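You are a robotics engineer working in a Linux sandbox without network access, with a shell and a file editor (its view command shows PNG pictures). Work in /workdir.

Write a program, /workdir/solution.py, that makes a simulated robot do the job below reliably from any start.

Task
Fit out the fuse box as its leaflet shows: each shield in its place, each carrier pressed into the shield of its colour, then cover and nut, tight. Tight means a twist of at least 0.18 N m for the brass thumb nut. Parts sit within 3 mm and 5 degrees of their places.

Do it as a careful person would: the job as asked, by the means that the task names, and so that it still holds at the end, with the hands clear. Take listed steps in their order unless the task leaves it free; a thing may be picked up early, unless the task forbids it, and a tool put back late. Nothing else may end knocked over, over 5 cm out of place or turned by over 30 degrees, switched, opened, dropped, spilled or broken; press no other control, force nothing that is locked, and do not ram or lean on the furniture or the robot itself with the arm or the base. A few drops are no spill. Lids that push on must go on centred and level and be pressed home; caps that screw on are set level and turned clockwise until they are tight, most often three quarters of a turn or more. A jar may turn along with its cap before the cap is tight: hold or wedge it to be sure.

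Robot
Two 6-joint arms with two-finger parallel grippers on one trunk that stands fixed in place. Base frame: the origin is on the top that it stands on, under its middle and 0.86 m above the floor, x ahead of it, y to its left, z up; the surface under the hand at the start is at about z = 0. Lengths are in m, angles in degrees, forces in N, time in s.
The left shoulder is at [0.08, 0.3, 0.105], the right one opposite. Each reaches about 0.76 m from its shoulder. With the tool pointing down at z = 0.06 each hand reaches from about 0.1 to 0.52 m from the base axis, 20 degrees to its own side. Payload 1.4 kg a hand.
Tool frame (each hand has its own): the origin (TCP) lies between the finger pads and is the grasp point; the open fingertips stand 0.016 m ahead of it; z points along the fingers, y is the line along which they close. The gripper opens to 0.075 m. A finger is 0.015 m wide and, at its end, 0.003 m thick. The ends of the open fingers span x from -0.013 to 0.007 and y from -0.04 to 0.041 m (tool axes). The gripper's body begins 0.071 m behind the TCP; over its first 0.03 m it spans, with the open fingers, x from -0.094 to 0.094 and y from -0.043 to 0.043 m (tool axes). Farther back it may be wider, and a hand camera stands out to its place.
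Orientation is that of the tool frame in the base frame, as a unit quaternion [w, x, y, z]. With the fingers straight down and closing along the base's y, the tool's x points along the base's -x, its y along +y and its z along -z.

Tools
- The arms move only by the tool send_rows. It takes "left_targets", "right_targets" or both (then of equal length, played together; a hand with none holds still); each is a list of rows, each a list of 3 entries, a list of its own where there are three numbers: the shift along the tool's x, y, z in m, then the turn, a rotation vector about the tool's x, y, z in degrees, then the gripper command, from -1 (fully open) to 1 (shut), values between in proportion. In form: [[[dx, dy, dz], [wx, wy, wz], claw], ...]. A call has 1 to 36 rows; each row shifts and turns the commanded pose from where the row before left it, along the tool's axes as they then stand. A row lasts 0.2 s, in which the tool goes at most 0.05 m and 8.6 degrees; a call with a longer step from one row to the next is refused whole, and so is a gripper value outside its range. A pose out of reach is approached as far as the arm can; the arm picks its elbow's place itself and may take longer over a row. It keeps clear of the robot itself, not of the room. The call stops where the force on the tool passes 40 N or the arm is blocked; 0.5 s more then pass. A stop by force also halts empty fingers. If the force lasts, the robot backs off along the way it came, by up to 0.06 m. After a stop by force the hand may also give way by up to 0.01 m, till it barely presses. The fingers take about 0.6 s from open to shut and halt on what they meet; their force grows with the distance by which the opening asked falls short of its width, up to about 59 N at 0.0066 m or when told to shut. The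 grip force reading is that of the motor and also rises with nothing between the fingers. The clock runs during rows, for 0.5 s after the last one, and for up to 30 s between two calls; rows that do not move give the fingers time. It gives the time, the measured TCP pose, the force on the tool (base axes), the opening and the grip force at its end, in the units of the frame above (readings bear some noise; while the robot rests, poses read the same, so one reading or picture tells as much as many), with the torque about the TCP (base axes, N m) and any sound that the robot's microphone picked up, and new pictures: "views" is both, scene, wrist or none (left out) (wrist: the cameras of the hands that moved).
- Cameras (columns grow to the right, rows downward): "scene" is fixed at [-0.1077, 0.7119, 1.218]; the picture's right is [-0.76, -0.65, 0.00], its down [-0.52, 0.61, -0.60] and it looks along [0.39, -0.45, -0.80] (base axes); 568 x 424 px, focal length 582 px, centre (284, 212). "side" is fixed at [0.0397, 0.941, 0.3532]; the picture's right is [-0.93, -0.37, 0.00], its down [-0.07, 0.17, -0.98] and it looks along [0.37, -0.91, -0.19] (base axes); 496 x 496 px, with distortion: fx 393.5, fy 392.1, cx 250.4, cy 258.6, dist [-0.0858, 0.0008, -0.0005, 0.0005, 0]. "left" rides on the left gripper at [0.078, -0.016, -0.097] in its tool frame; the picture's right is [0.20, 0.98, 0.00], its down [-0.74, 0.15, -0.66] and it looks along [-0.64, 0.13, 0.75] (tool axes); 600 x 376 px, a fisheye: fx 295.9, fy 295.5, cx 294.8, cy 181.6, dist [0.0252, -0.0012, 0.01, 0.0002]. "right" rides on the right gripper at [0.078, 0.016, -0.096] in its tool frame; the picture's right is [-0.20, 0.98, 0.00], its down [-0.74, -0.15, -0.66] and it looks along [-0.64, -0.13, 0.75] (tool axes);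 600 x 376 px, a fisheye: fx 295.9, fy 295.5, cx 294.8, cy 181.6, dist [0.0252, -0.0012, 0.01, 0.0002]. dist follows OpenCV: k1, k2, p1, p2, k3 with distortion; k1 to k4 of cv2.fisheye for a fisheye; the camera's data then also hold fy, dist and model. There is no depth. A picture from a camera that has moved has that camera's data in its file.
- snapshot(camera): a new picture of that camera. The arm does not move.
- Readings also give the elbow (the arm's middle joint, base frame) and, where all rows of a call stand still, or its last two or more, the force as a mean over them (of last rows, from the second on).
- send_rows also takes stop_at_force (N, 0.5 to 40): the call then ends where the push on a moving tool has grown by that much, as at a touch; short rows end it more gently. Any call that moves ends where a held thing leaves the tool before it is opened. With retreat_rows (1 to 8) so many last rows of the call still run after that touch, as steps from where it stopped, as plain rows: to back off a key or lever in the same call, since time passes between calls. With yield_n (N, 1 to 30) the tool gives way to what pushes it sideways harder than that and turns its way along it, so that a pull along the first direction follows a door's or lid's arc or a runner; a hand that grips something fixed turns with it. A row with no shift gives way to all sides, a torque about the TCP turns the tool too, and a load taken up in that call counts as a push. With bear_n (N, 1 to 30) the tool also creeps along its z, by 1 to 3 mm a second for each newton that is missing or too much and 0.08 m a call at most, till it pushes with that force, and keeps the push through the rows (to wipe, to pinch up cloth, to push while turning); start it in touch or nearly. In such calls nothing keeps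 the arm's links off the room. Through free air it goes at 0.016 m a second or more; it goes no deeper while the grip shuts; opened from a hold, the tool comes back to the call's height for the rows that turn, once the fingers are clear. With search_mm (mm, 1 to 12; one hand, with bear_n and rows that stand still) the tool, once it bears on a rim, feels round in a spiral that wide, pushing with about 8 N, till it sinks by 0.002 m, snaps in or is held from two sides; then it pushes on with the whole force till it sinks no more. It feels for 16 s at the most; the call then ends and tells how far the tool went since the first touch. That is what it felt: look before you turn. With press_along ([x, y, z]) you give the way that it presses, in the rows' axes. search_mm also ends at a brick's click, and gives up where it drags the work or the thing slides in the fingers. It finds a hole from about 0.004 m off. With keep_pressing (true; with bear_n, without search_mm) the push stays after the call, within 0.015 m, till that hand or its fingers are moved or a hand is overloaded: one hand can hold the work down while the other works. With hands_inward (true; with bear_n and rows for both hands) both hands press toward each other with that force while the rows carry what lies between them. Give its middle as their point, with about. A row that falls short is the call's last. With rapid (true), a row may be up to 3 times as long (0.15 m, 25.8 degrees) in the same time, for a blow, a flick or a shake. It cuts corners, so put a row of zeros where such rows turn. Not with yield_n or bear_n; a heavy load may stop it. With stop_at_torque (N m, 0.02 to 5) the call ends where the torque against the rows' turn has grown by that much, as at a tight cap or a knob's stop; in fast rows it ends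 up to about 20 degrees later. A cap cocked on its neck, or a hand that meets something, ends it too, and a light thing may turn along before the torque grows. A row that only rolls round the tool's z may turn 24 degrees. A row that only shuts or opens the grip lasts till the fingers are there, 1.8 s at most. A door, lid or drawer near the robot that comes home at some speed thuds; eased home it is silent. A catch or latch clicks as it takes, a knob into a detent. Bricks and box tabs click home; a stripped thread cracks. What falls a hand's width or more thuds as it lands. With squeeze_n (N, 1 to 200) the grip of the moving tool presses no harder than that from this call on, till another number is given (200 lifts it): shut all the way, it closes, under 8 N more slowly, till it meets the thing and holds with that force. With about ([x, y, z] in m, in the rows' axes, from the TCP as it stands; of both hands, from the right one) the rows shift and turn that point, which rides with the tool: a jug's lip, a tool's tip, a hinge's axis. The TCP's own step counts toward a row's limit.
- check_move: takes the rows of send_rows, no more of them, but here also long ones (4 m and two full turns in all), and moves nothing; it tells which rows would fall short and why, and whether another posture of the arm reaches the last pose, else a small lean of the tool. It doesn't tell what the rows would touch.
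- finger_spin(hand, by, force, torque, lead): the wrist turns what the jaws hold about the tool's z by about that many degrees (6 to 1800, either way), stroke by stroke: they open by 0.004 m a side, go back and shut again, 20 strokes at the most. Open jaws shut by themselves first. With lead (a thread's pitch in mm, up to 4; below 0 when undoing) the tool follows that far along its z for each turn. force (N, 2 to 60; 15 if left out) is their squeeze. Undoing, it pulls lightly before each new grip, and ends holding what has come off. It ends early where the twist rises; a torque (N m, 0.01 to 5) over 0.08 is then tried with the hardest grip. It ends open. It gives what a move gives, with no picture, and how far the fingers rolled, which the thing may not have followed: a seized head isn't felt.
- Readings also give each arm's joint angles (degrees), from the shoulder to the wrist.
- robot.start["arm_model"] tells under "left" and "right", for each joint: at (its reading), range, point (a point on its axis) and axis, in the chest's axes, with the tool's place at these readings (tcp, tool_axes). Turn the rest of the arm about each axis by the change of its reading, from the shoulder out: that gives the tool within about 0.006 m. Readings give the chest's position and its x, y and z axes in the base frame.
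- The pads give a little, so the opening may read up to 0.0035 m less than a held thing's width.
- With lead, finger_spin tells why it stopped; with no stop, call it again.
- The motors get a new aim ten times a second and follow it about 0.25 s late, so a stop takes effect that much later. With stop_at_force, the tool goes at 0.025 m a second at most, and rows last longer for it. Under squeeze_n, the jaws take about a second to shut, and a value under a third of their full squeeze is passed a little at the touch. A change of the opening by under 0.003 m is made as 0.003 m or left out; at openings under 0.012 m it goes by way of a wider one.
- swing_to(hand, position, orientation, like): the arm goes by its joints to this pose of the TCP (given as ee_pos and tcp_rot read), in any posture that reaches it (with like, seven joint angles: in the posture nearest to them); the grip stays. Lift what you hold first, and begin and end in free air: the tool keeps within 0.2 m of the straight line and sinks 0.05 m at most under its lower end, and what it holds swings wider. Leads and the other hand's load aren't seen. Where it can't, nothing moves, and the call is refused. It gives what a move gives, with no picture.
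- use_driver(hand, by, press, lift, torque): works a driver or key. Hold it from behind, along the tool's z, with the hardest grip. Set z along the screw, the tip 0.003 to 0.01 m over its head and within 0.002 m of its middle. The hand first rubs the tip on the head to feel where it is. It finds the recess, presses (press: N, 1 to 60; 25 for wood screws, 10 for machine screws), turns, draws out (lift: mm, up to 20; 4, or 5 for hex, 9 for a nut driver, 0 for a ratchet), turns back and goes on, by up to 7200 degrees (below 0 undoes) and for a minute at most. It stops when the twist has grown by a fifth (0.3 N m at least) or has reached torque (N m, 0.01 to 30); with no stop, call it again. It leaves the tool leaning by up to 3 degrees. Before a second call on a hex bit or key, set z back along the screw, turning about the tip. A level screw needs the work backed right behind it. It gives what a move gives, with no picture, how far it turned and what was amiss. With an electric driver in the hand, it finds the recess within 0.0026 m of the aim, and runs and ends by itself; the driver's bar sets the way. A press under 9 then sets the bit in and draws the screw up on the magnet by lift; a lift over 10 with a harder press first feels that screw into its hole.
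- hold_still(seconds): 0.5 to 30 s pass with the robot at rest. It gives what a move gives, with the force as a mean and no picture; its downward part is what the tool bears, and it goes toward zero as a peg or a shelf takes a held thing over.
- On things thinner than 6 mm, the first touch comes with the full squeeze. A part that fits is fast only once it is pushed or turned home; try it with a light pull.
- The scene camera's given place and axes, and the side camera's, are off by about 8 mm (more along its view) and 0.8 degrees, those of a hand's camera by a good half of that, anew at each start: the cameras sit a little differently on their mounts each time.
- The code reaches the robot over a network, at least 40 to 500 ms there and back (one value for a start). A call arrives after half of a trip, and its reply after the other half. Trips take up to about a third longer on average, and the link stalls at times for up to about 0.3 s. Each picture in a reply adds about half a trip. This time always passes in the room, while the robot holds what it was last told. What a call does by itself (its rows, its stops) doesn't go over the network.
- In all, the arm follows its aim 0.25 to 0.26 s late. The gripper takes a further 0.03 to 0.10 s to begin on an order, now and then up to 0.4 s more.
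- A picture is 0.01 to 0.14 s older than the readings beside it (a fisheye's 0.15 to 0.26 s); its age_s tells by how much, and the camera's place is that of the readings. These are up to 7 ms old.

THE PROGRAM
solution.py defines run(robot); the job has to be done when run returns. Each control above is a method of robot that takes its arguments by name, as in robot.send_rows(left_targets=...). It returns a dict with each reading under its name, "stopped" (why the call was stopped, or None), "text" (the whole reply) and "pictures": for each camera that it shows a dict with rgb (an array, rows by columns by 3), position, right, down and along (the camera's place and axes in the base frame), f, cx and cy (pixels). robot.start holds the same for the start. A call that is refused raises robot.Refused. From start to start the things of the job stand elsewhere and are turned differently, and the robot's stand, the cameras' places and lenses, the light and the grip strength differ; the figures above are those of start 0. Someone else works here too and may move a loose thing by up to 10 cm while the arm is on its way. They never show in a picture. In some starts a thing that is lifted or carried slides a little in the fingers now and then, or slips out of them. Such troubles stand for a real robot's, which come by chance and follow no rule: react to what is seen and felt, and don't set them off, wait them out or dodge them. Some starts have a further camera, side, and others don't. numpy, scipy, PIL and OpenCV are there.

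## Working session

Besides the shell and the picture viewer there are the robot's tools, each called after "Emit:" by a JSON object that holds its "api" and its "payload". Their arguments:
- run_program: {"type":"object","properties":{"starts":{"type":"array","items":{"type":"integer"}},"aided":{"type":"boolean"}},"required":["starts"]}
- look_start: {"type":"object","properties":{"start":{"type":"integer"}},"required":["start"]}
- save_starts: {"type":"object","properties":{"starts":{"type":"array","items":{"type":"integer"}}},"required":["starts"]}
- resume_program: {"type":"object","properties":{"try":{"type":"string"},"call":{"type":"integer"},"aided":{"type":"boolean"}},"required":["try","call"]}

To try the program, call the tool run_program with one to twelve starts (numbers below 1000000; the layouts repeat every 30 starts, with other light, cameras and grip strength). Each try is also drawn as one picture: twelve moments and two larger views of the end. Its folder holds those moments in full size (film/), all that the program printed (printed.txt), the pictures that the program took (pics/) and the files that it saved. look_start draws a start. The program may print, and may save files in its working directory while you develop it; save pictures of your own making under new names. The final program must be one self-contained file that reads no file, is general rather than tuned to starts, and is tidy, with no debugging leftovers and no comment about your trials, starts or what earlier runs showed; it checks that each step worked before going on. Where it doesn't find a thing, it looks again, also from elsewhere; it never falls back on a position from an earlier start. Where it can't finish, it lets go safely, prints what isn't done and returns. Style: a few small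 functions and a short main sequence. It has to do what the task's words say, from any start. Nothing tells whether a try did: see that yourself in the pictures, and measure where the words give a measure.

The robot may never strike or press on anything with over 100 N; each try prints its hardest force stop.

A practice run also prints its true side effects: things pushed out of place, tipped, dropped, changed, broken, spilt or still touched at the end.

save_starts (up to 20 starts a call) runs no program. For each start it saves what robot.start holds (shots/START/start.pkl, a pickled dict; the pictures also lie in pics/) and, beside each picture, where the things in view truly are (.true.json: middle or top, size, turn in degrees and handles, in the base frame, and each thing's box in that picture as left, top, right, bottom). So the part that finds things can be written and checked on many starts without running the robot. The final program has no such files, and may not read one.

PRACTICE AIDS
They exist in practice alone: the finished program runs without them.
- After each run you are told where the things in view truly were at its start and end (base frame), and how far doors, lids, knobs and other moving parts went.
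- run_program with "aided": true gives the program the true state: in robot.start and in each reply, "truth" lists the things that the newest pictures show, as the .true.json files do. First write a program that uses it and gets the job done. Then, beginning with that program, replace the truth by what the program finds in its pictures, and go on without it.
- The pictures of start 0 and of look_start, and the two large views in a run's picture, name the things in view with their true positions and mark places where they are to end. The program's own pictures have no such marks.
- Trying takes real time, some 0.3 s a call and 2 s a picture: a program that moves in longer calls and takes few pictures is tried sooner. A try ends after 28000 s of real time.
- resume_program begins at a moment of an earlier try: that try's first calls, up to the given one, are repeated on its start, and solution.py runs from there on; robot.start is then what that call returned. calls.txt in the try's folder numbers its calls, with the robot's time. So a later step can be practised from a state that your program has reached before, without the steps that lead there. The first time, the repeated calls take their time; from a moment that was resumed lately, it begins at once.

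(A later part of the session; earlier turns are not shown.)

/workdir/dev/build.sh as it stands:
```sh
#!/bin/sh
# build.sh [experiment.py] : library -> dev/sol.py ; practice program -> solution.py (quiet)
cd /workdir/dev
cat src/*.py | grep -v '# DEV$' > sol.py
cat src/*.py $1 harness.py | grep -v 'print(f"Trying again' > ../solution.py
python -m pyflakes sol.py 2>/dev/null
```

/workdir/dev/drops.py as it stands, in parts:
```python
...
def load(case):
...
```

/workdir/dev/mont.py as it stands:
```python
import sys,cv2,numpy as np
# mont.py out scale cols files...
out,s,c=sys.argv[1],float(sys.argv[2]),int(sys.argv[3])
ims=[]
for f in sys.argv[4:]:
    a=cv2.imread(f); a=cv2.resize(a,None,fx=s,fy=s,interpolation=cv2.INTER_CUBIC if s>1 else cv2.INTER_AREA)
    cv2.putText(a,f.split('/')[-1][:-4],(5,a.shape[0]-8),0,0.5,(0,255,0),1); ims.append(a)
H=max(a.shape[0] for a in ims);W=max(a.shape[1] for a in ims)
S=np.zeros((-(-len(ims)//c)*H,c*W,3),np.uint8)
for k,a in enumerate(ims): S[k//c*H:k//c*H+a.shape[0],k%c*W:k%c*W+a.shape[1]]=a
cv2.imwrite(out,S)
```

View /tmp/m.png

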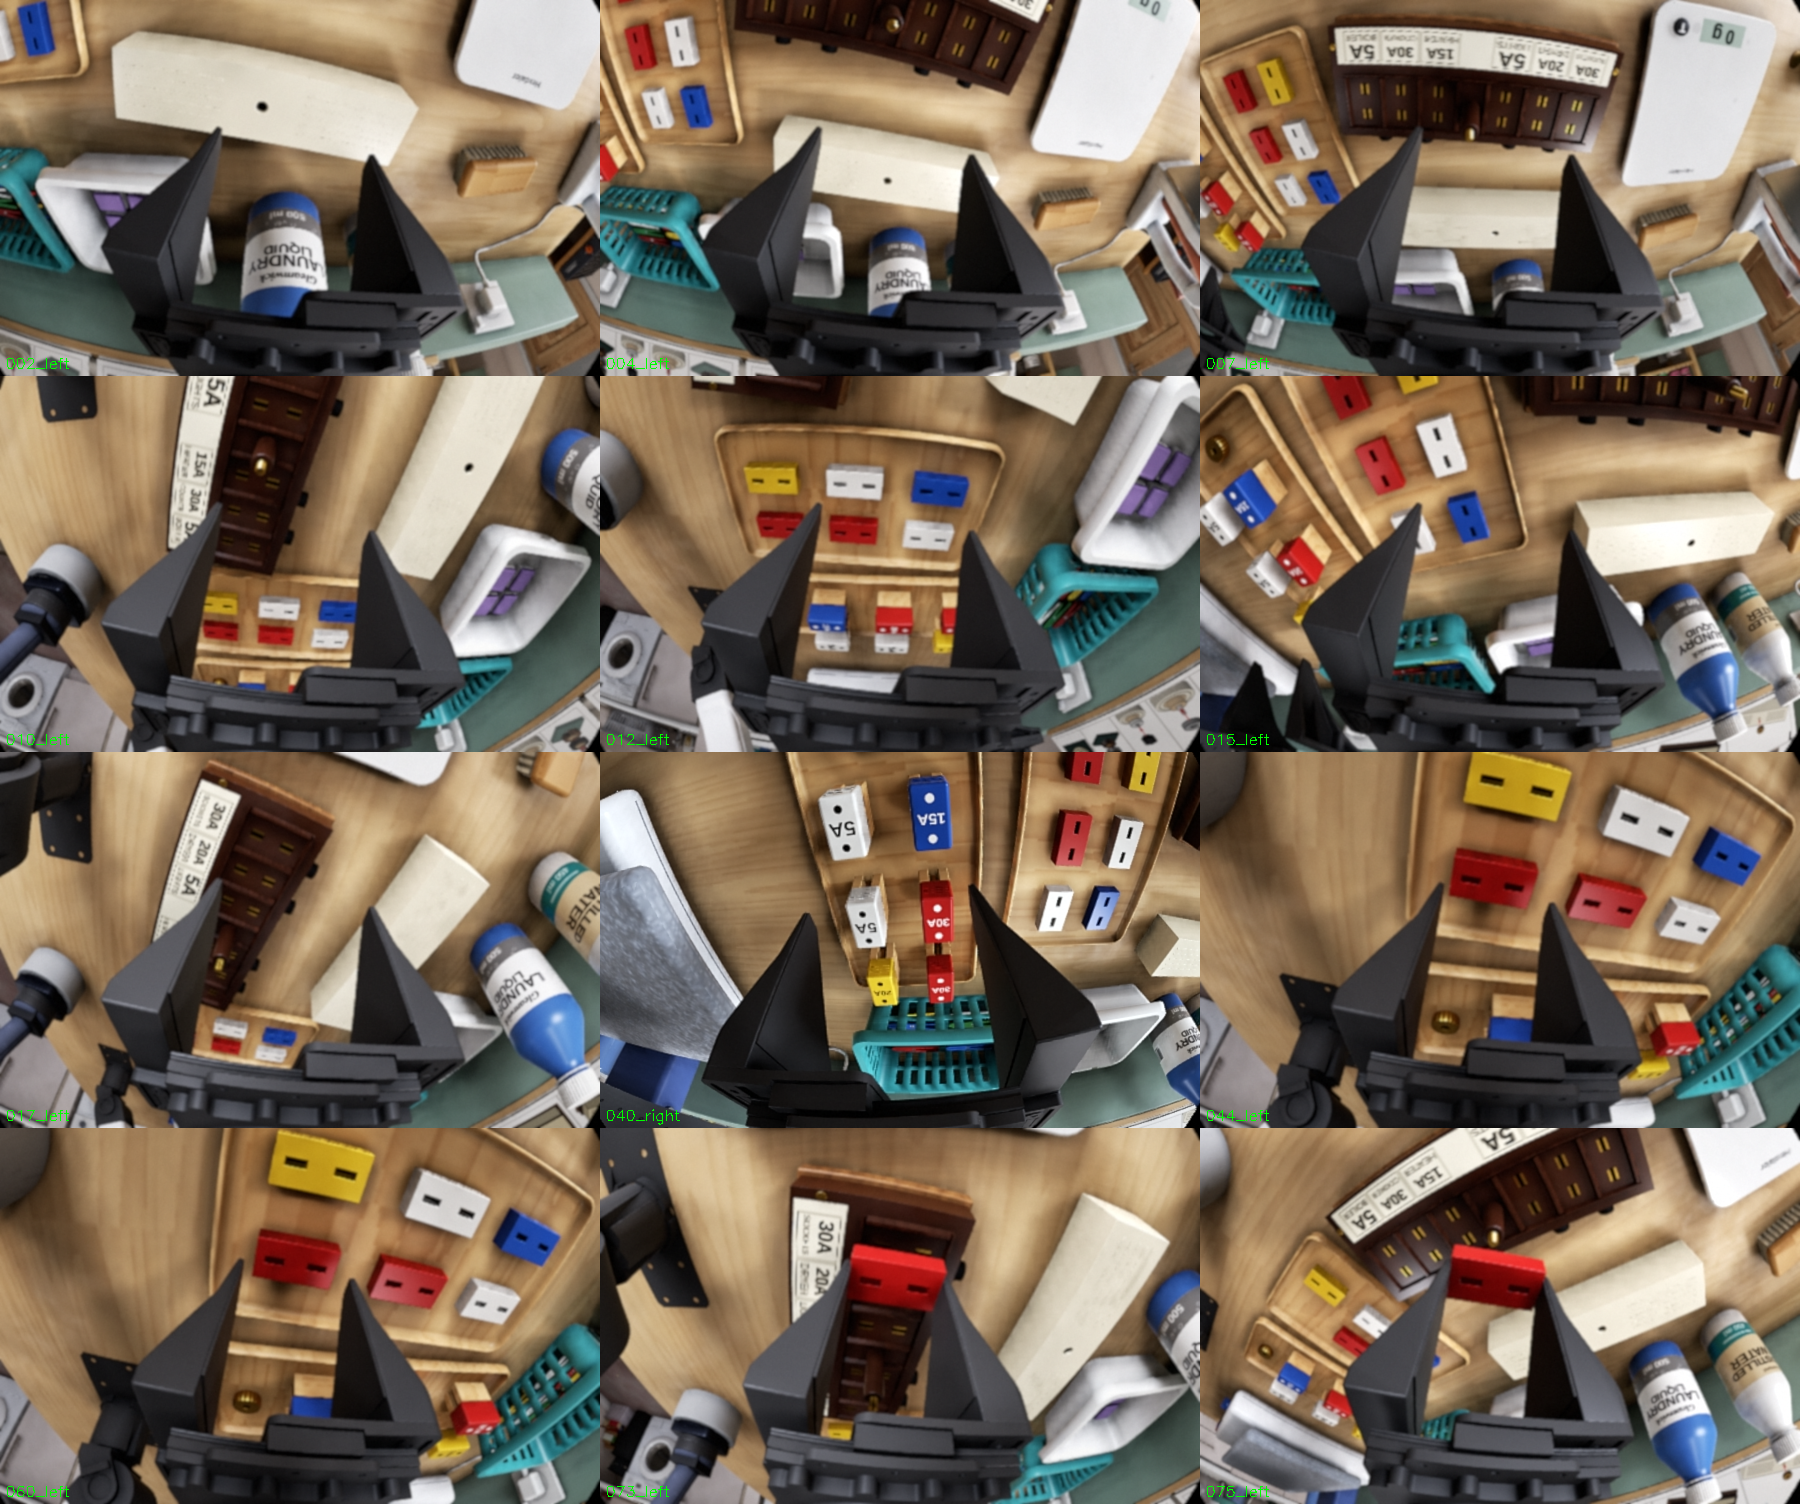

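```bash
cd /workdir/dev; cp -r src src_036; cp sol.py sol_036.py; ./build.sh
```

```text
(no output)
```

Emit:
{"api": "run_program", "payload": {"starts": [1011,1000,1003], "aided": true}}

```text
start 1011: the program ran to its end; ended at 206 s after 95 calls; force stops 0; side effects: none; picture: runs/037_start1011/film.png
truly, at the start (base frame, m): fuse box base middle [0.241, 0.192, 0.044], turned -100.0 degrees; red fuse shield middle [0.28, -0.063, 0.01], turned -90.0 degrees; yellow fuse shield middle [0.208, -0.008, 0.01], turned -90.0 degrees; white fuse shield middle [0.352, -0.063, 0.01], turned -90.0 degrees; blue fuse shield middle [0.352, -0.008, 0.01], turned -90.0 degrees; red fuse shield middle [0.208, -0.063, 0.01], turned -90.0 degrees; white fuse shield middle [0.28, -0.008, 0.01], turned -90.0 degrees; fuse box cover middle [0.412, 0.201, 0.023], turned -98.0 degrees; red fuse carrier middle [0.332, -0.178, 0.029], turned -87.0 degrees; yellow fuse carrier middle [0.415, -0.228, 0.029], turned -87.0 degrees; white fuse carrier middle [0.255, -0.237, 0.029], turned -87.0 degrees; blue fuse carrier middle [0.252, -0.182, 0.029], turned -87.0 degrees; red fuse carrier middle [0.412, -0.173, 0.029], turned -87.0 degrees; white fuse carrier middle [0.335, -0.233, 0.029], turned -87.0 degrees; brass thumb nut middle [0.196, -0.213, 0.011], turned -87.0 degrees; carrier tray middle [0.308, -0.206, 0.013], turned -87.0 degrees
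truly, at the end (base frame, m): fuse box base middle [0.241, 0.192, 0.044], turned -100.0 degrees; red fuse shield middle [0.28, -0.062, 0.01], turned -90.0 degrees; yellow fuse shield middle [0.208, -0.007, 0.01], turned -90.0 degrees; white fuse shield middle [0.352, -0.062, 0.01], turned -90.0 degrees; blue fuse shield middle [0.352, -0.007, 0.01], turned -90.0 degrees; red fuse shield middle [0.208, -0.061, 0.01], turned -90.0 degrees; white fuse shield middle [0.28, -0.007, 0.01], turned -90.0 degrees; fuse box cover middle [0.412, 0.201, 0.023], turned -98.0 degrees; red fuse carrier middle [0.332, -0.178, 0.029], turned -87.0 degrees; yellow fuse carrier middle [0.415, -0.228, 0.029], turned -87.0 degrees; white fuse carrier middle [0.255, -0.237, 0.029], turned -87.0 degrees; blue fuse carrier middle [0.252, -0.182, 0.029], turned -87.0 degrees; red fuse carrier middle [0.412, -0.173, 0.029], turned -87.0 degrees; white fuse carrier middle [0.335, -0.233, 0.029], turned -87.0 degrees; brass thumb nut middle [0.196, -0.213, 0.011], turned -87.0 degrees; kitchen scale tare button middle [0.184, 0.385, 0.019], slid to -0.0 (shut 0.0, open 0.002)
truly, parts that move: kitchen scale tare button slides from 0 (shut) to 2 (open) mm: -0 at the start, -0 to -0 on the way, -0 at the end
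Stopped: the red shield would not go into its place.
Not done: shield 1, shield 2, shield 3, shield 4, shield 5, shield 6, carrier 1, carrier 2, carrier 3, carrier 4, carrier 5, carrier 6, cover, nut.
calls 96 cpu 74 real 443

start 1000: the program ran to its end; ended at 581 s after 311 calls; force stops 0; side effects: none; picture: runs/037_start1000/film.png
truly, at the start (base frame, m): fuse box base middle [0.259, 0.186, 0.044], turned -91.0 degrees; red fuse shield middle [0.28, -0.063, 0.01], turned -90.0 degrees; yellow fuse shield middle [0.208, -0.008, 0.01], turned -90.0 degrees; white fuse shield middle [0.352, -0.063, 0.01], turned -90.0 degrees; blue fuse shield middle [0.352, -0.008, 0.01], turned -90.0 degrees; red fuse shield middle [0.208, -0.063, 0.01], turned -90.0 degrees; white fuse shield middle [0.28, -0.008, 0.01], turned -90.0 degrees; fuse box cover middle [0.411, 0.219, 0.023], turned -92.0 degrees; red fuse carrier middle [0.286, -0.172, 0.029], turned -90.0 degrees; yellow fuse carrier middle [0.367, -0.227, 0.029], turned -90.0 degrees; white fuse carrier middle [0.207, -0.227, 0.029], turned -90.0 degrees; blue fuse carrier middle [0.206, -0.172, 0.029], turned -90.0 degrees; red fuse carrier middle [0.366, -0.172, 0.029], turned -90.0 degrees; white fuse carrier middle [0.287, -0.227, 0.029], turned -90.0 degrees; brass thumb nut middle [0.149, -0.2, 0.011], turned -90.0 degrees; carrier tray middle [0.261, -0.2, 0.013], turned -90.0 degrees
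truly, at the end (base frame, m): fuse box base middle [0.219, 0.183, 0.044], turned -10.0 degrees; red fuse shield middle [0.289, 0.178, 0.045], turned -96.0 degrees; yellow fuse shield middle [0.162, 0.207, 0.042], turned -9.0 degrees; white fuse shield middle [0.536, 0.164, 0.006], turned 120.0 degrees; blue fuse shield middle [0.244, 0.193, 0.044], turned -11.0 degrees; red fuse shield middle [0.131, 0.212, 0.042], turned -10.0 degrees; white fuse shield middle [0.193, 0.201, 0.042], turned -10.0 degrees; fuse box cover middle [0.411, 0.219, 0.023], turned -92.0 degrees; red fuse carrier middle [0.286, -0.172, 0.029], turned -90.0 degrees; yellow fuse carrier middle [0.367, -0.227, 0.029], turned -90.0 degrees; white fuse carrier middle [0.25, 0.081, 0.012], turned -136.0 degrees; blue fuse carrier middle [0.206, -0.172, 0.029], turned -90.0 degrees; red fuse carrier middle [0.366, -0.172, 0.029], turned -90.0 degrees; white fuse carrier middle [0.287, -0.227, 0.029], turned -90.0 degrees; brass thumb nut middle [0.149, -0.2, 0.011], turned -90.0 degrees; carrier tray middle [0.261, -0.2, 0.013], turned -90.0 degrees
truly, parts that move: kitchen scale tare button slides from 0 (shut) to 2 (open) mm: -0 at the start, -0 to -0 on the way, -0 at the end; peg jaw turns from 0 (shut) to 17 (open) degrees: -0 at the start, -0 to -0 on the way, -0 at the end
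Stopped: the base is nowhere to be seen.
Not done: carrier 1, carrier 2, carrier 3, carrier 4, carrier 5, carrier 6, cover, nut.
calls 312 cpu 130 real 1358

start 1003: the program ran to its end; ended at 1692 s after 910 calls; force stops 0; side effects: none; picture: runs/037_start1003/film.png
truly, at the start (base frame, m): fuse box base middle [0.211, 0.193, 0.044], turned -93.0 degrees; red fuse shield middle [0.28, -0.063, 0.01], turned -90.0 degrees; yellow fuse shield middle [0.208, -0.008, 0.01], turned -90.0 degrees; white fuse shield middle [0.352, -0.063, 0.01], turned -90.0 degrees; blue fuse shield middle [0.352, -0.008, 0.01], turned -90.0 degrees; red fuse shield middle [0.208, -0.063, 0.01], turned -90.0 degrees; white fuse shield middle [0.28, -0.008, 0.01], turned -90.0 degrees; fuse box cover middle [0.413, 0.21, 0.023], turned -89.0 degrees; red fuse carrier middle [0.31, -0.182, 0.029], turned -89.0 degrees; yellow fuse carrier middle [0.391, -0.235, 0.029], turned -89.0 degrees; white fuse carrier middle [0.231, -0.238, 0.029], turned -89.0 degrees; blue fuse carrier middle [0.23, -0.183, 0.029], turned -89.0 degrees; red fuse carrier middle [0.39, -0.18, 0.029], turned -89.0 degrees; white fuse carrier middle [0.311, -0.237, 0.029], turned -89.0 degrees; brass thumb nut middle [0.173, -0.211, 0.011], turned -89.0 degrees; carrier tray middle [0.285, -0.209, 0.013], turned -89.0 degrees
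truly, at the end (base frame, m): fuse box base middle [0.211, 0.193, 0.044], turned -93.0 degrees; red fuse shield middle [0.222, 0.133, 0.042], turned -93.0 degrees; yellow fuse shield middle [0.227, 0.252, 0.042], turned -93.0 degrees; white fuse shield middle [0.22, 0.1, 0.042], turned -93.0 degrees; blue fuse shield middle [0.223, 0.164, 0.042], turned -93.0 degrees; red fuse shield middle [0.228, 0.284, 0.042], turned -93.0 degrees; white fuse shield middle [0.225, 0.22, 0.042], turned -93.0 degrees; fuse box cover middle [0.224, 0.192, 0.059], turned -93.0 degrees; red fuse carrier middle [0.228, 0.284, 0.051], turned -93.0 degrees; yellow fuse carrier middle [0.227, 0.252, 0.051], turned -93.0 degrees; white fuse carrier middle [0.225, 0.22, 0.051], turned -93.0 degrees; blue fuse carrier middle [0.223, 0.164, 0.051], turned -93.0 degrees; red fuse carrier middle [0.222, 0.132, 0.051], turned -93.0 degrees; white fuse carrier middle [0.22, 0.1, 0.051], turned -93.0 degrees; brass thumb nut middle [0.169, -0.056, 0.017], turned -55.0 degrees; kitchen scale tare button middle [0.184, 0.385, 0.019], slid to -0.0 (shut 0.0, open 0.002)
truly, parts that move: kitchen scale tare button slides from 0 (shut) to 2 (open) mm: -0 at the start, -0 to -0 on the way, -0 at the end; peg jaw turns from 0 (shut) to 17 (open) degrees: -0 at the start, -0 to -0 on the way, -0 at the end
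Stopped: the nut is out of reach.
Not done: nut.
calls 911 cpu 171 real 3299
```

```bash
cd /workdir; cat runs/037_start1011/notes.txt | cut -c1-200
```

```text
[32] dropped white carrier [192.7 162.8   5. ] 0.16
[32] dropped white shield [193.5 173.9   4. ] 0.07
[32] dropped nut [ 443.6 -232.8    4. ] 0.03
[32] dropped white shield [210.1 273.2   4. ] 0.03
[32] dropped white carrier [208.8 277.6   5. ] 0.02
[32] dropped yellow carrier [337.7  -7.3   5. ] -0.02
[32] found white shield [343.6 -57.7   4. ] -90 2.21
[32] found nut [ 188.1 -210.2    4. ] -7 1.74
[32] found white shield [270.7  -2.3   4. ] -90 1.60
[32] found red shield [198.6 -57.9   4. ] -89 1.59
[32] found blue shield [343.2  -1.8   4. ] -90 1.48
[32] found red carrier [ 324.  -173.6    5. ] -86 1.42
[32] found red shield [271.2 -57.6   4. ] -90 1.41
[32] found red carrier [ 404.5 -168.8    5. ] -86 1.31
[32] found yellow shield [198.   -2.6   4. ] -90 1.24
[32] found blue carrier [ 243.5 -178.6    5. ] -86 1.15
[32] found white carrier [ 247.6 -234.7    5. ] -86 0.95
[32] found white carrier [ 327.4 -229.1    5. ] -87 0.89
[32] found base [244.9 195.6  36. ] -100 0.85
[32] found yellow carrier [ 408.2 -224.3    5. ] -87 0.69
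[32] found cover [402.7 207.5   0. ] -98 0.44
[32] state survey after call 32
[32] take red shield left tilt 0 [198.6 -57.9   4. ]
[35]     red shield 0.39 73 [-1.3  1.   1.6  0.  -0.1 -0.8]
[35] AMISS the red shield is not where it should be
[38] find red shield ['0.62 [199.2 -58.   10.7]', '0.71 [278.4 -57.2   0.8]']
[44] inspect red shield [199.2 -58.   10.7] -> 0.63 [197.6 -57.5  12.9] slant 1 TRUE [208. -63.  10.] tilt 0
[44] move red shield 8.5 left tilts 0 0 girth 46.0 to [261.4 286.1  36. ] slant 0 final
[44] take red shield left tilt 0 [197.6 -57.6   6.9]
[47]     red shield 0.44 78 [-1.1  0.5  0.2  0.3  0.4 -0.6]
[48]       gap [ 0.1 -0.3 -0.6]
[49]       gap [-0.6  0.6 -1.2]
[50]     red shield 0.45 73 [-1.1  1.1  0.2  0.   0.   0.5]
[51]       gap [-0.9  1.5 -1.1]
[52]       gap [ 0.3  0.5 -0.4]
[53]       gap [0.3 0.7 0.4]
[54]    width 45.5
[58]     held red shield 0.38  [ 1.3 -0.  -1.3  0.   1.5  0. ]
[58]     base 0.38 232 [-1.1  0.8 -0.4 -0.2  0.1  0. ]
[58] AMISS the base is not where it should be
[60]     held red shield 0.46  [ 0.2 -0.   0.1 -0.  -0.2 -0. ]
[60] find base [array([244.7, 195.3,  36.3])]
[64]     held red shield 0.39  [ 0.1  0.  -0.6  0.   0.8  0. ]
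[64]     base 0.36 251 [-0.9  0.9 -0.9 -0.1  0.   0.1]
[64] AMISS the base is not where it should be
[66]     held red shield 0.44  [-0.1 -0.   0.6 -0.  -0.6 -0. ]
[66] find base [array([244.6, 195.9,  36.4])]
[70]     held red shield 0.40  [-0.1  0.  -0.4 -0.   0.8  0. ]
[70]     base 0.40 252 [-0.6  1.  -0.7 -0.2 -0.   0.1]
[70] AMISS the base is not where it should be
[72]     held red shield 0.44  [-0.1 -0.   0.5  0.  -0.7 -0. ]
[72] find base [array([244.6, 196.1,  36.4])]
[76]     held red shield 0.40  [ 0.1 -0.  -0.6  0.   0.7  0. ]
[76]     base 0.38 252 [-0.5  1.3 -0.8 -0.2  0.1  0.1]
[76] AMISS the base is not where it should be
[78]     held red shield 0.43  [-0.1 -0.   0.5  0.  -0.7 -0. ]
[78] find base [array([244.8, 195.7,  36.2])]
[82]     held red shield 0.39  [ 0.1 -0.  -0.4 -0.   0.6  0. ]
[82]     base 0.36 241 [-0.9  0.6 -0.9 -0.1  0.1  0. ]
[82] AMISS the base is not where it should be
[86]     held red shield 0.44  [ 0.1  0.   0.1 -0.  -0.2  0. ]
[87]       gap [-0.2 -0.3 -0.1]
[88]       gap [ 0.9 -1.1 -0.2]
[89]       gap [-0.7 -0.4 -0.1]
[90]       gap [ 0.   0.1 -0.2]
```

```bash
cd /workdir; grep -n "state shields" runs/037_start1000/notes.txt; sed -n '/state shields/,$p' runs/037_start1000/notes.txt | cut -c1-200 | head -170
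```

```text
174:[177] state shields after call 177
[177] state shields after call 177
[177] take white carrier right tilt 16 [ 212.8 -225.1    5. ]
[180]     white carrier 0.69 72 [-1.3  0.6 -0.5 -0.1 -0.4  0. ]
[181]       gap [1.  0.1 0.2]
[182]       gap [ 0.3 -0.5  0.6]
[183]     white carrier 0.68 72 [-0.2 -0.1 -0.   0.1  0.  -0.1]
[184]       gap [ 0.2 -0.3 -0.1]
[185]       gap [ 0.1  0.  -0. ]
[186]       gap [ 0.1 -0.3 -0. ]
[187]    width 42.9
[191]     held white carrier 0.13  [-1.8  0.2  2.6 -0.1 -0.2 -0. ]
[191]     white shield 0.52 59 [ 1.8 -0.9  1.5  0.5 -0.3  0.2]
[191]    rel [-3.4  1.1 31.  -0.3 -0.4  0.1] TRUE [-0.3  2.2 11.   0.   4. ]
[192]       gap [-0.2 -2.2 -5.4]
[193]       gap [-0.4 -1.4 -7.7]
[194]     held white carrier 0.20  [-1.9  0.3  0.8 -0.1 -0.4  0. ]
[194]     white shield 0.57 59 [ 0.5 -0.5 -0.1 -0.1  0.   0.5]
[194]    rel [-4.6  0.3 22.8  0.3 -0.1 -0.6] TRUE [-0.2  1.2  4.   0.   1. ]
[195]       gap [-1.1 -3.  -0. ]
[196]       gap [-1.1 -2.6 -1.6]
[197]       gap [-0.7 -2.2 -5.7]
[197]    down [-3.5  1.2  8.9  0.6  1.  -0. ] [-1.1  0.2 13.3] ['heard: snap']
[197] AMISS the white carrier is caught on an edge
[200] STOPPED right stopped in row 7 (right hand): the held thing left the tool; the commanded pose is now the measured  0.0 [ 0.4  1.1 -0.4]
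[200] AMISS the white carrier is no longer in the right hand
[203] find white carrier ['0.35 [364.1 -46.1  18.1]', '0.36 [355.5 -25.2  27.8]', '0.39 [358.  -23.7  24.7]', '0.68 [258.1  86.4  62.7]', '0.74 [210.   95.5  51.6]', '0.68 [496.5 139.4  28.3]', '0.46 
[209] inspect white carrier [258.1  86.4  62.7] -> 0.58 [261.9  83.6  49.6] slant 3 TRUE [265.  78.  52.] tilt 3
[209] move white carrier 10.0 left tilts 0 0 girth 44.0 to [264.4 224.2  29.2] slant 0 final
[209] take white carrier left tilt 0 [263.2  83.7  26.1]
[211]     white carrier 0.57 60 [-2.1 -2.4  3.2 -2.2 -0.3 -1.6]
[212]       gap [ 0.1 -2.2  0.8]
[213]       gap [-0.1 -0.7 -1. ]
[214]     white carrier 0.55 60 [-0.3 -0.7 -0.2 -0.3  0.3 -0.2]
[215]       gap [ 0.   0.3 -0.3]
[216]       gap [-0.3  1.2 -0.5]
[217]       gap [-0.5  0.   0.9]
[218]    width 44.0
[222]     held white carrier 0.32  [ 2.  -0.  -1.  -0.  -1.6  0. ]
[222]     white shield 0.24 60 [ 4.3  2.7  0.4  0.3 -0.8  1.5]
[222] AMISS the white shield is not where it should be
[224]     held white carrier 0.46 SLID [ 5.4  0.   0.  -0.1 -7.   0.1]
[224] find base []
[226]     held white carrier 0.44  [ 0.2  0.  -0.2 -0.1 -0.2  0.1]
[226] find base []
[228]     held white carrier 0.53  [ 1.1  0.2  0.1 -0.  -1.9  0. ]
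[228] find base []
[230]     held white carrier 0.52  [ 1.4  0.1 -0.5 -0.  -1.5  0. ]
[230] find base []
[232]     held white carrier 0.54  [ 0.3  0.2 -0.3 -0.1 -0.5  0. ]
[232] find base []
[234]     held white carrier 0.48  [-0.1  0.1  0.8 -0.  -0.3  0. ]
[234] find base []
[237] find base []
[240]     held white carrier 0.53  [ 0.1  0.1 -0.5 -0.   0.2 -0. ]
[240] find base []
[243] find base []
[246]     held white carrier 0.48  [-0.1  0.1  0.5 -0.  -0.2  0. ]
[246] find base []
[249] find base []
[251] find base []
[253] find base []
[255] find base []
[257] find base []
[259] find base []
[261] find base []
[264]     held white carrier 0.53  [-0.2  0.1 -1.2 -0.  -0.2 -0. ]
[264] find base []
[266]     held white carrier 0.55  [ 0.6  0.1 -0.8 -0.  -0.3 -0. ]
[266] find base []
[268]     held white carrier 0.59  [-0.1  0.1  0.6 -0.  -0.3  0. ]
[268] find base []
[270]     held white carrier 0.58  [-0.   0.1  0.  -0.   0.   0. ]
[270] find base []
[272]     held white carrier 0.57  [ 0.   0.1  0.  -0.  -0.  -0. ]
[272] find base []
[275] find base []
[278]     held white carrier 0.51  [ 0.   0.1 -0.5 -0.   0.1  0. ]
[278] find base []
[281] find base []
[284]     held white carrier 0.43  [ 0.   0.2  0.2 -0.  -0.2 -0. ]
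[284] find base []
[287] find base []
[289] find base []
[291] find base []
[293] find base []
[295] find base []
[297] find base []
[302]     held white carrier 0.64  [-0.1  0.1  0.2 -0.   0.1 -0. ]
[303]       gap [-0.2 -0.1 -0.9]
[304]       gap [ 0.4 -0.   0.1]
[305]       gap [-0.6  0.  -0.3]
[306]       gap [ 0.2  0.6 -0.1]
```

View /workdir/runs/037_start1000/film.png

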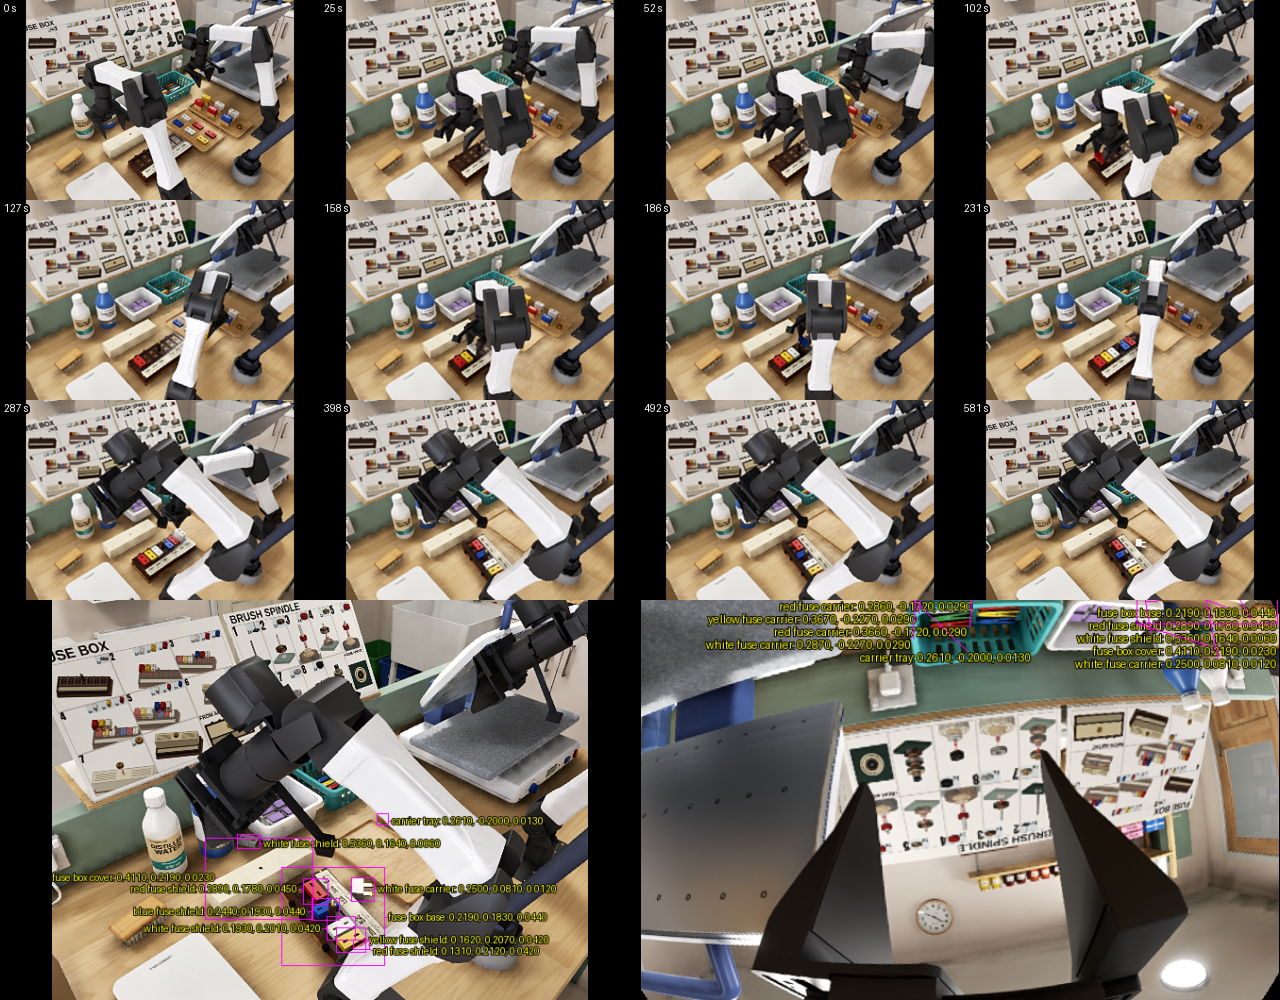

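```bash
cd /workdir/runs/037_start1000; python /workdir/dev/mont.py /tmp/m.png 0.7 2 v180.jpg v183.jpg v191.jpg v194.jpg; python - <<'E'
import pickle,numpy as np
np.set_printoptions(precision=1,suppress=True,linewidth=200)
L=pickle.load(open('log.pkl','rb'))
for i in range(183,202):
    n,k,r=L[i]
    t=[(t['name'],np.round(1000*np.array(t['centre'])),t['tilt']) for t in r.get('truth',[]) if t['name'] in('white fuse carrier','fuse box base')]
    print(i,n,'%.1f'%r['time'],1000*np.array(r['right_ee_pos']),'w %.1f'%(1000*r['right_grip_width']),r['right_contact_force'],r.get('heard'),t)
E
```

```text
183 send_rows 265.1 [ 204.9 -233.5   71.1] w 51.1 [-0.2, -0.3, 0.4] None [('fuse box base', array([259., 186.,  44.]), 0), ('white fuse carrier', array([ 207., -227.,   29.]), 0), ('white fuse carrier', array([ 287., -227.,   29.]), 0)]
184 send_rows 266.0 [ 204.8 -233.6   67.8] w 51.1 [0.0, -0.1, 0.6] None [('fuse box base', array([259., 186.,  44.]), 0), ('white fuse carrier', array([ 207., -227.,   29.]), 0), ('white fuse carrier', array([ 287., -227.,   29.]), 0)]
185 send_rows 266.9 [ 204.8 -233.9   57.2] w 51.1 [-0.3, -1.1, 0.6] None [('fuse box base', array([259., 186.,  44.]), 0), ('white fuse carrier', array([ 207., -227.,   29.]), 0), ('white fuse carrier', array([ 287., -227.,   29.]), 0)]
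186 send_rows 267.9 [ 204.8 -233.6   49.7] w 51.1 [-0.6, 0.5, 0.9] None [('fuse box base', array([259., 186.,  44.]), 0), ('white fuse carrier', array([ 207., -227.,   29.]), 0), ('white fuse carrier', array([ 287., -227.,   29.]), 0)]
187 send_rows 269.6 [ 205.2 -234.5   49.7] w 42.9 [-0.8, 0.5, -0.4] None [('fuse box base', array([259., 186.,  44.]), 0), ('white fuse carrier', array([ 207., -228.,   29.]), 0), ('white fuse carrier', array([ 287., -227.,   29.]), 0)]
188 send_rows 271.5 [ 204.9 -234.3   78.4] w 42.5 [-1.1, 0.4, -0.5] None [('fuse box base', array([259., 186.,  44.]), 0), ('white fuse carrier', array([ 207., -229.,   41.]), 4), ('white fuse carrier', array([ 287., -227.,   29.]), 0)]
189 swing_to 272.2 [ 205.1 -234.2   78.8] w 42.5 [-0.2, 0.1, -0.5] None [('fuse box base', array([259., 186.,  44.]), 0), ('white fuse carrier', array([ 207., -228.,   41.]), 4), ('white fuse carrier', array([ 287., -227.,   29.]), 0)]
190 send_rows 276.0 [274.7  82.6 113.5] w 42.5 [1.2, 3.6, 1.6] None [('fuse box base', array([259., 186.,  44.]), 0), ('white fuse carrier', array([273.,  94.,  72.]), 4), ('white fuse carrier', array([ 287., -227.,   29.]), 0)]
191 send_rows 276.8 [274.7  82.6 113.4] w 42.5 [1.9, 1.9, 1.3] None [('fuse box base', array([259., 186.,  44.]), 0), ('white fuse carrier', array([273.,  94.,  72.]), 4), ('white fuse carrier', array([ 287., -227.,   29.]), 0)]
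192 send_rows 278.3 [273.5  81.  112.4] w 42.5 [1.0, 2.3, 9.5] None [('fuse box base', array([259., 186.,  44.]), 0), ('white fuse carrier', array([272.,  94.,  72.]), 3), ('white fuse carrier', array([ 287., -227.,   29.]), 0)]
193 send_rows 279.5 [273.6  80.2 109.6] w 42.5 [-0.6, -0.8, 17.1] None [('fuse box base', array([259., 186.,  44.]), 0), ('white fuse carrier', array([272.,  94.,  71.]), 3), ('white fuse carrier', array([ 287., -227.,   29.]), 0)]
194 send_rows 280.2 [272.8  80.8 103.9] w 42.5 [-0.5, 0.6, 6.1] None [('fuse box base', array([259., 186.,  44.]), 0), ('white fuse carrier', array([272.,  94.,  64.]), 1), ('white fuse carrier', array([ 287., -227.,   29.]), 0)]
195 send_rows 281.5 [273.9  79.   97.5] w 42.5 [0.8, 2.8, 6.5] None [('fuse box base', array([259., 186.,  44.]), 0), ('white fuse carrier', array([272.,  94.,  58.]), 2), ('white fuse carrier', array([ 287., -227.,   29.]), 0)]
196 send_rows 282.2 [273.8  78.6  96.5] w 42.5 [-0.5, -0.4, 5.3] None [('fuse box base', array([259., 186.,  44.]), 0), ('white fuse carrier', array([272.,  94.,  57.]), 2), ('white fuse carrier', array([ 287., -227.,   29.]), 0)]
197 send_rows 283.2 [273.4  78.3  89.6] w 42.5 [-1.1, 0.2, 13.3] snap [('fuse box base', array([259., 186.,  44.]), 0), ('white fuse carrier', array([271.,  94.,  51.]), 2), ('white fuse carrier', array([ 287., -227.,   29.]), 0)]
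198 send_rows 284.6 [272.1  76.9 105.7] w 42.5 [-1.5, 0.0, -10.0] None [('fuse box base', array([257., 183.,  51.]), 3), ('white fuse carrier', array([270.,  91.,  64.]), 1), ('white fuse carrier', array([ 287., -227.,   29.]), 0)]
199 swing_to 285.4 [272.1  76.9 105.7] w 42.5 [-0.3, 0.5, -10.4] None [('fuse box base', array([257., 183.,  51.]), 3), ('white fuse carrier', array([270.,  91.,  64.]), 1), ('white fuse carrier', array([ 287., -227.,   29.]), 0)]
200 send_rows 287.4 [272.3  74.5 110.1] w 0.0 [0.4, 1.1, -0.4] None [('fuse box base', array([255., 170.,  44.]), 0), ('white fuse carrier', array([265.,  78.,  52.]), 3), ('white fuse carrier', array([ 287., -227.,   29.]), 0)]
201 send_rows 290.9 [ 255.6 -258.2  322.6] w 0.0 [0.0, -0.4, -1.3] None [('fuse box base', array([255., 170.,  44.]), 0), ('white fuse carrier', array([265.,  78.,  52.]), 3), ('white fuse carrier', array([ 287., -227.,   29.]), 0)]
```

View /tmp/m.png

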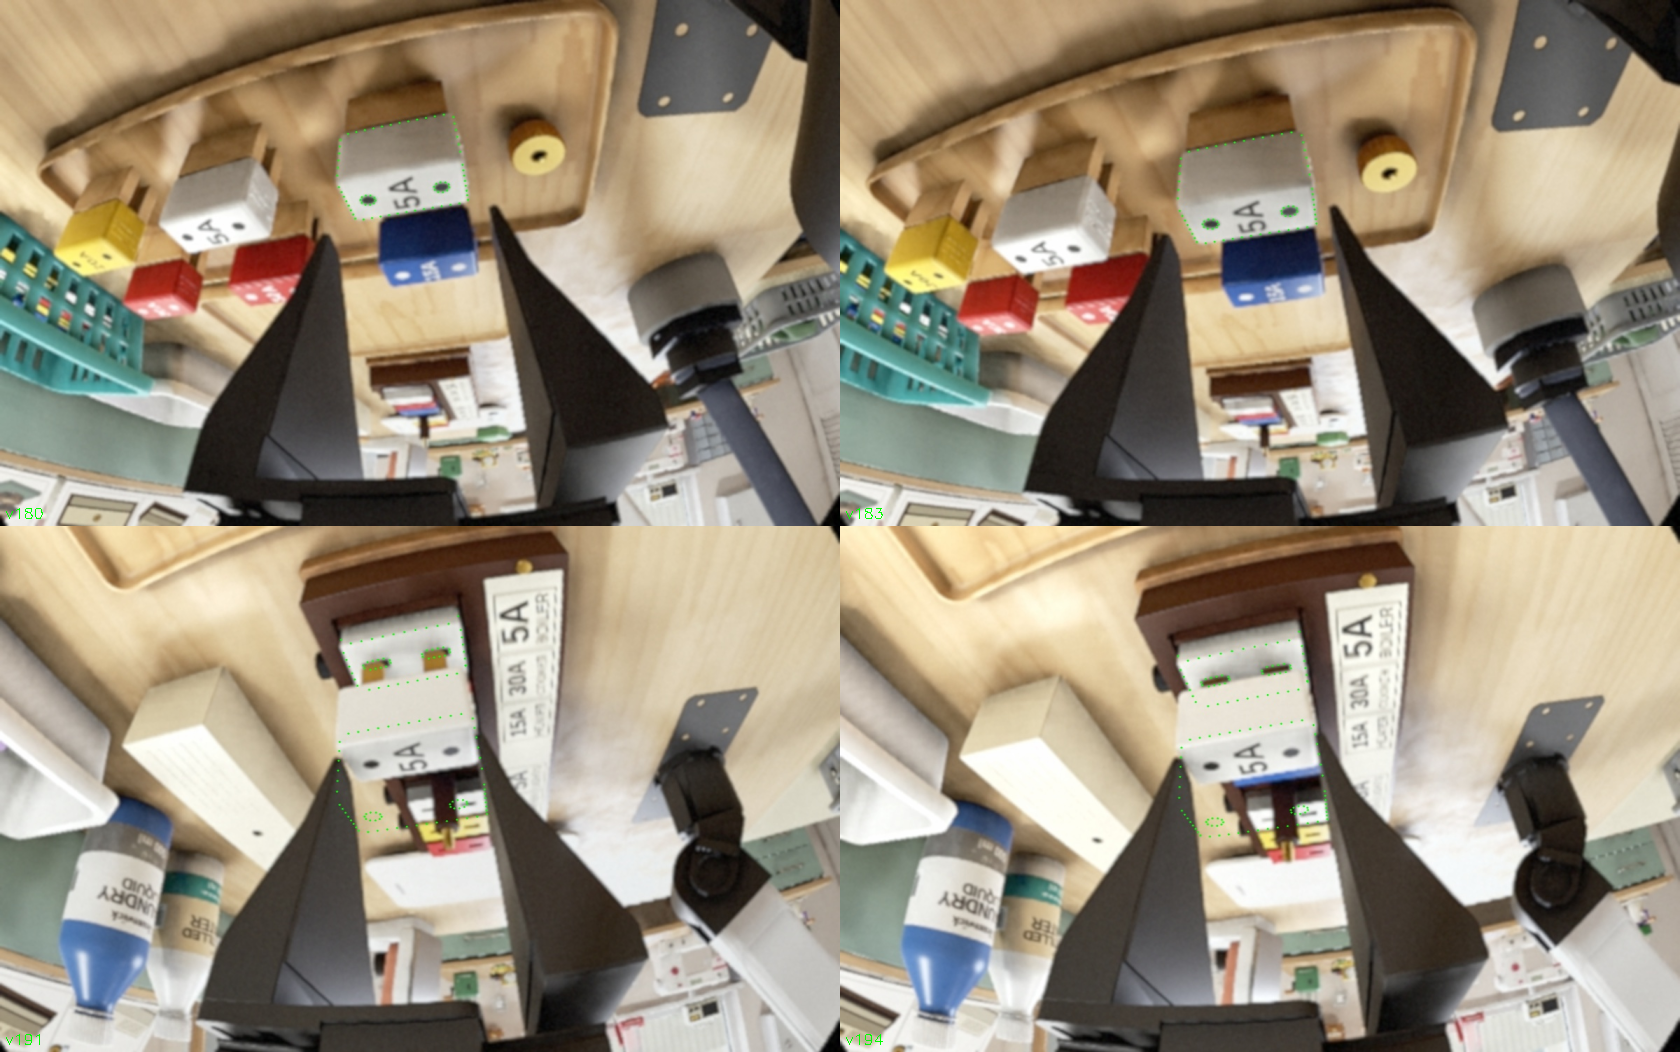

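```bash
cd /workdir; grep -n "AMISS\|STOPPED\|SLID\|state\|PLACED" runs/037_start1003/notes.txt | cut -c1-170; tail -40 runs/037_start1003/notes.txt | cut -c1-200
```

```text
18:[35] state survey after call 35
43:[59] PLACED red shield [ 0.4 -0.1 -1.6 -0.4  2.8  0.2] TRUE [ 0.2 -1.2  0.  -0.   0. ]
68:[83] PLACED yellow shield [-0.4  0.2 -0.6 -0.1  0.8  0.3] TRUE [-0.8 -0.6  0.   1.   0. ]
93:[107] PLACED white shield [ 0.5 -0.2 -0.8  0.   0.6  0. ] TRUE [ 0.3 -0.8  0.  -0.   0. ]
118:[131] PLACED blue shield [-0.  -0.1 -1.4 -0.5  0.1 -0.4] TRUE [-0.7  0.   0.  -0.   0. ]
143:[155] PLACED red shield [ 0.6  0.3 -1.8 -0.5  0.8 -0.2] TRUE [-0.7  0.7  0.  -0.   0. ]
168:[179] PLACED white shield [ 0.5  0.3 -0.8 -0.3  0.7 -0.2] TRUE [-0.6  1.4  0.  -0.   0. ]
169:[179] state shields after call 179
212:[223] STOPPED left stopped in row 18 (left hand): the force on the tool changed by as much as was asked; the commanded  43.1 [-0.5 -2.9 15.1]
214:[226] PLACED white carrier [ 0. -0. -9.  0. -0.  0.]
258:[271] STOPPED left stopped in row 17 (left hand): the force on the tool changed by as much as was asked; the commanded  43.3 [ 0.4 -3.2 16.9]
260:[274] PLACED yellow carrier [ 0.  0. -9.  0.  0. -0.]
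285:[301] AMISS the red carrier is not where it should be
298:[321] STOPPED left stopped in row 4 (left hand): the held thing left the tool; the commanded pose is now the measured o 5.4 [ 0.2 -0.1 -0.6]
299:[321] AMISS the red carrier is no longer in the left hand
324:[348] AMISS the red carrier is caught on an edge
337:[359] STOPPED left stopped in row 16 (left hand): the force on the tool changed by as much as was asked; the commanded  43.3 [ 0.9 -1.9 15.5]
339:[362] PLACED red carrier [-0.  0. -9. -0. -0. -0.]
383:[407] STOPPED left stopped in row 17 (left hand): the force on the tool changed by as much as was asked; the commanded  43.3 [ 0.7 -2.2 15.3]
387:[414] STOPPED left stopped in row 18 (left hand): the force on the tool changed by as much as was asked; the commanded  0.0 [-0.6 -2.   9.9]
390:[418] PLACED red carrier [-0.   0.1 -7.8 -0.2 -0.2  0.2]
415:[445] AMISS the blue carrier is not where it should be
440:[473] STOPPED left stopped in row 16 (left hand): the force on the tool changed by as much as was asked; the commanded  43.3 [-0.6 -0.6 16.4]
442:[476] PLACED blue carrier [-0.  0. -9. -0.  0. -0.]
473:[510] STOPPED left stopped in row 17 (left hand): the force on the tool changed by as much as was asked; the commanded  43.2 [ 0.1 -1.8  7.6]
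475:[513] PLACED white carrier [-0.  0. -9. -0. -0. -0.]
476:[513] state carriers after call 513
516:[546] PLACED cover [-0.2 -1.   0.6 -0.2  0.3 -0.1] TRUE [ 0.3 -0.4  0.  -0.   0. ]
517:[546] state cover after call 546
541:[581] STOPPED left stopped in row 5 (left hand): the held thing left the tool; the commanded pose is now the measured o 0.0 [ 0.1  0.5 -0.9]
542:[581] AMISS the nut is no longer in the left hand
558:[599]     held nut 0.52 SLID [ 7.4 -0.1  0.7  0.  -5.8  0. ]
583:[633] AMISS the thread has not taken the nut
603:[661]     held nut 0.57 SLID [ 6.2 -0.2  0.6  0.   0.1 -0. ]
628:[695] AMISS the thread has not taken the nut
643:[720]     held nut 0.57 SLID [ 6.5 -0.1 -0.   0.  -6.2  0. ]
648:[723]     held nut 0.60 SLID [ 2.5  0.1 -3.9 -0.   6.4  0. ]
673:[757] AMISS the thread has not taken the nut
718:[819] AMISS the thread has not taken the nut
733:[841] AMISS the nut is no longer in the left hand
734:[842] STOPPED left stopped in row 1 (left hand): the held thing left the tool; the commanded pose is now the measured o 0.7 [ 0.9  0.3 -1.1]
735:[842] AMISS the left arm was stopped on its way
[831] take nut left tilt 0 [164.4 -52.7   6.2]
[833]     nut 0.47 38 [-1.   0.9 -0.1 -0.  -0.  -0. ]
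[834]       gap [ 1.   0.6 -1.2]
[835]       gap [ 0.2 -1.   0.1]
[836]     nut 0.49 38 [ 2.4 -1.4  0.1  0.   0.   0. ]
[837]       gap [-0.6 -1.3  0.4]
[838]       gap [-0.2  1.1 -0.9]
[839]       gap [0.3 0.4 0. ]
[840]    width 25.7
[841] AMISS the nut is no longer in the left hand
[842] STOPPED left stopped in row 1 (left hand): the held thing left the tool; the commanded pose is now the measured o 0.7 [ 0.9  0.3 -1.1]
[842] AMISS the left arm was stopped on its way
[845] find nut []
[847] find nut []
[849] find nut []
[851] find nut []
[853] find nut []
[855] find nut []
[858] find nut []
[860] find nut []
[863] find nut []
[865] find nut []
[867] find nut []
[870] find nut []
[873] find nut []
[876] find nut []
[878] find nut []
[880] find nut []
[882] find nut []
[885] find nut []
[887] find nut []
[889] find nut []
[891] find nut []
[893] find nut []
[896] find nut []
[898] find nut []
[901] find nut []
[903] find nut []
[906] find nut []
[909] find nut [array([ 571.5, -121. ,    0.1])]
```

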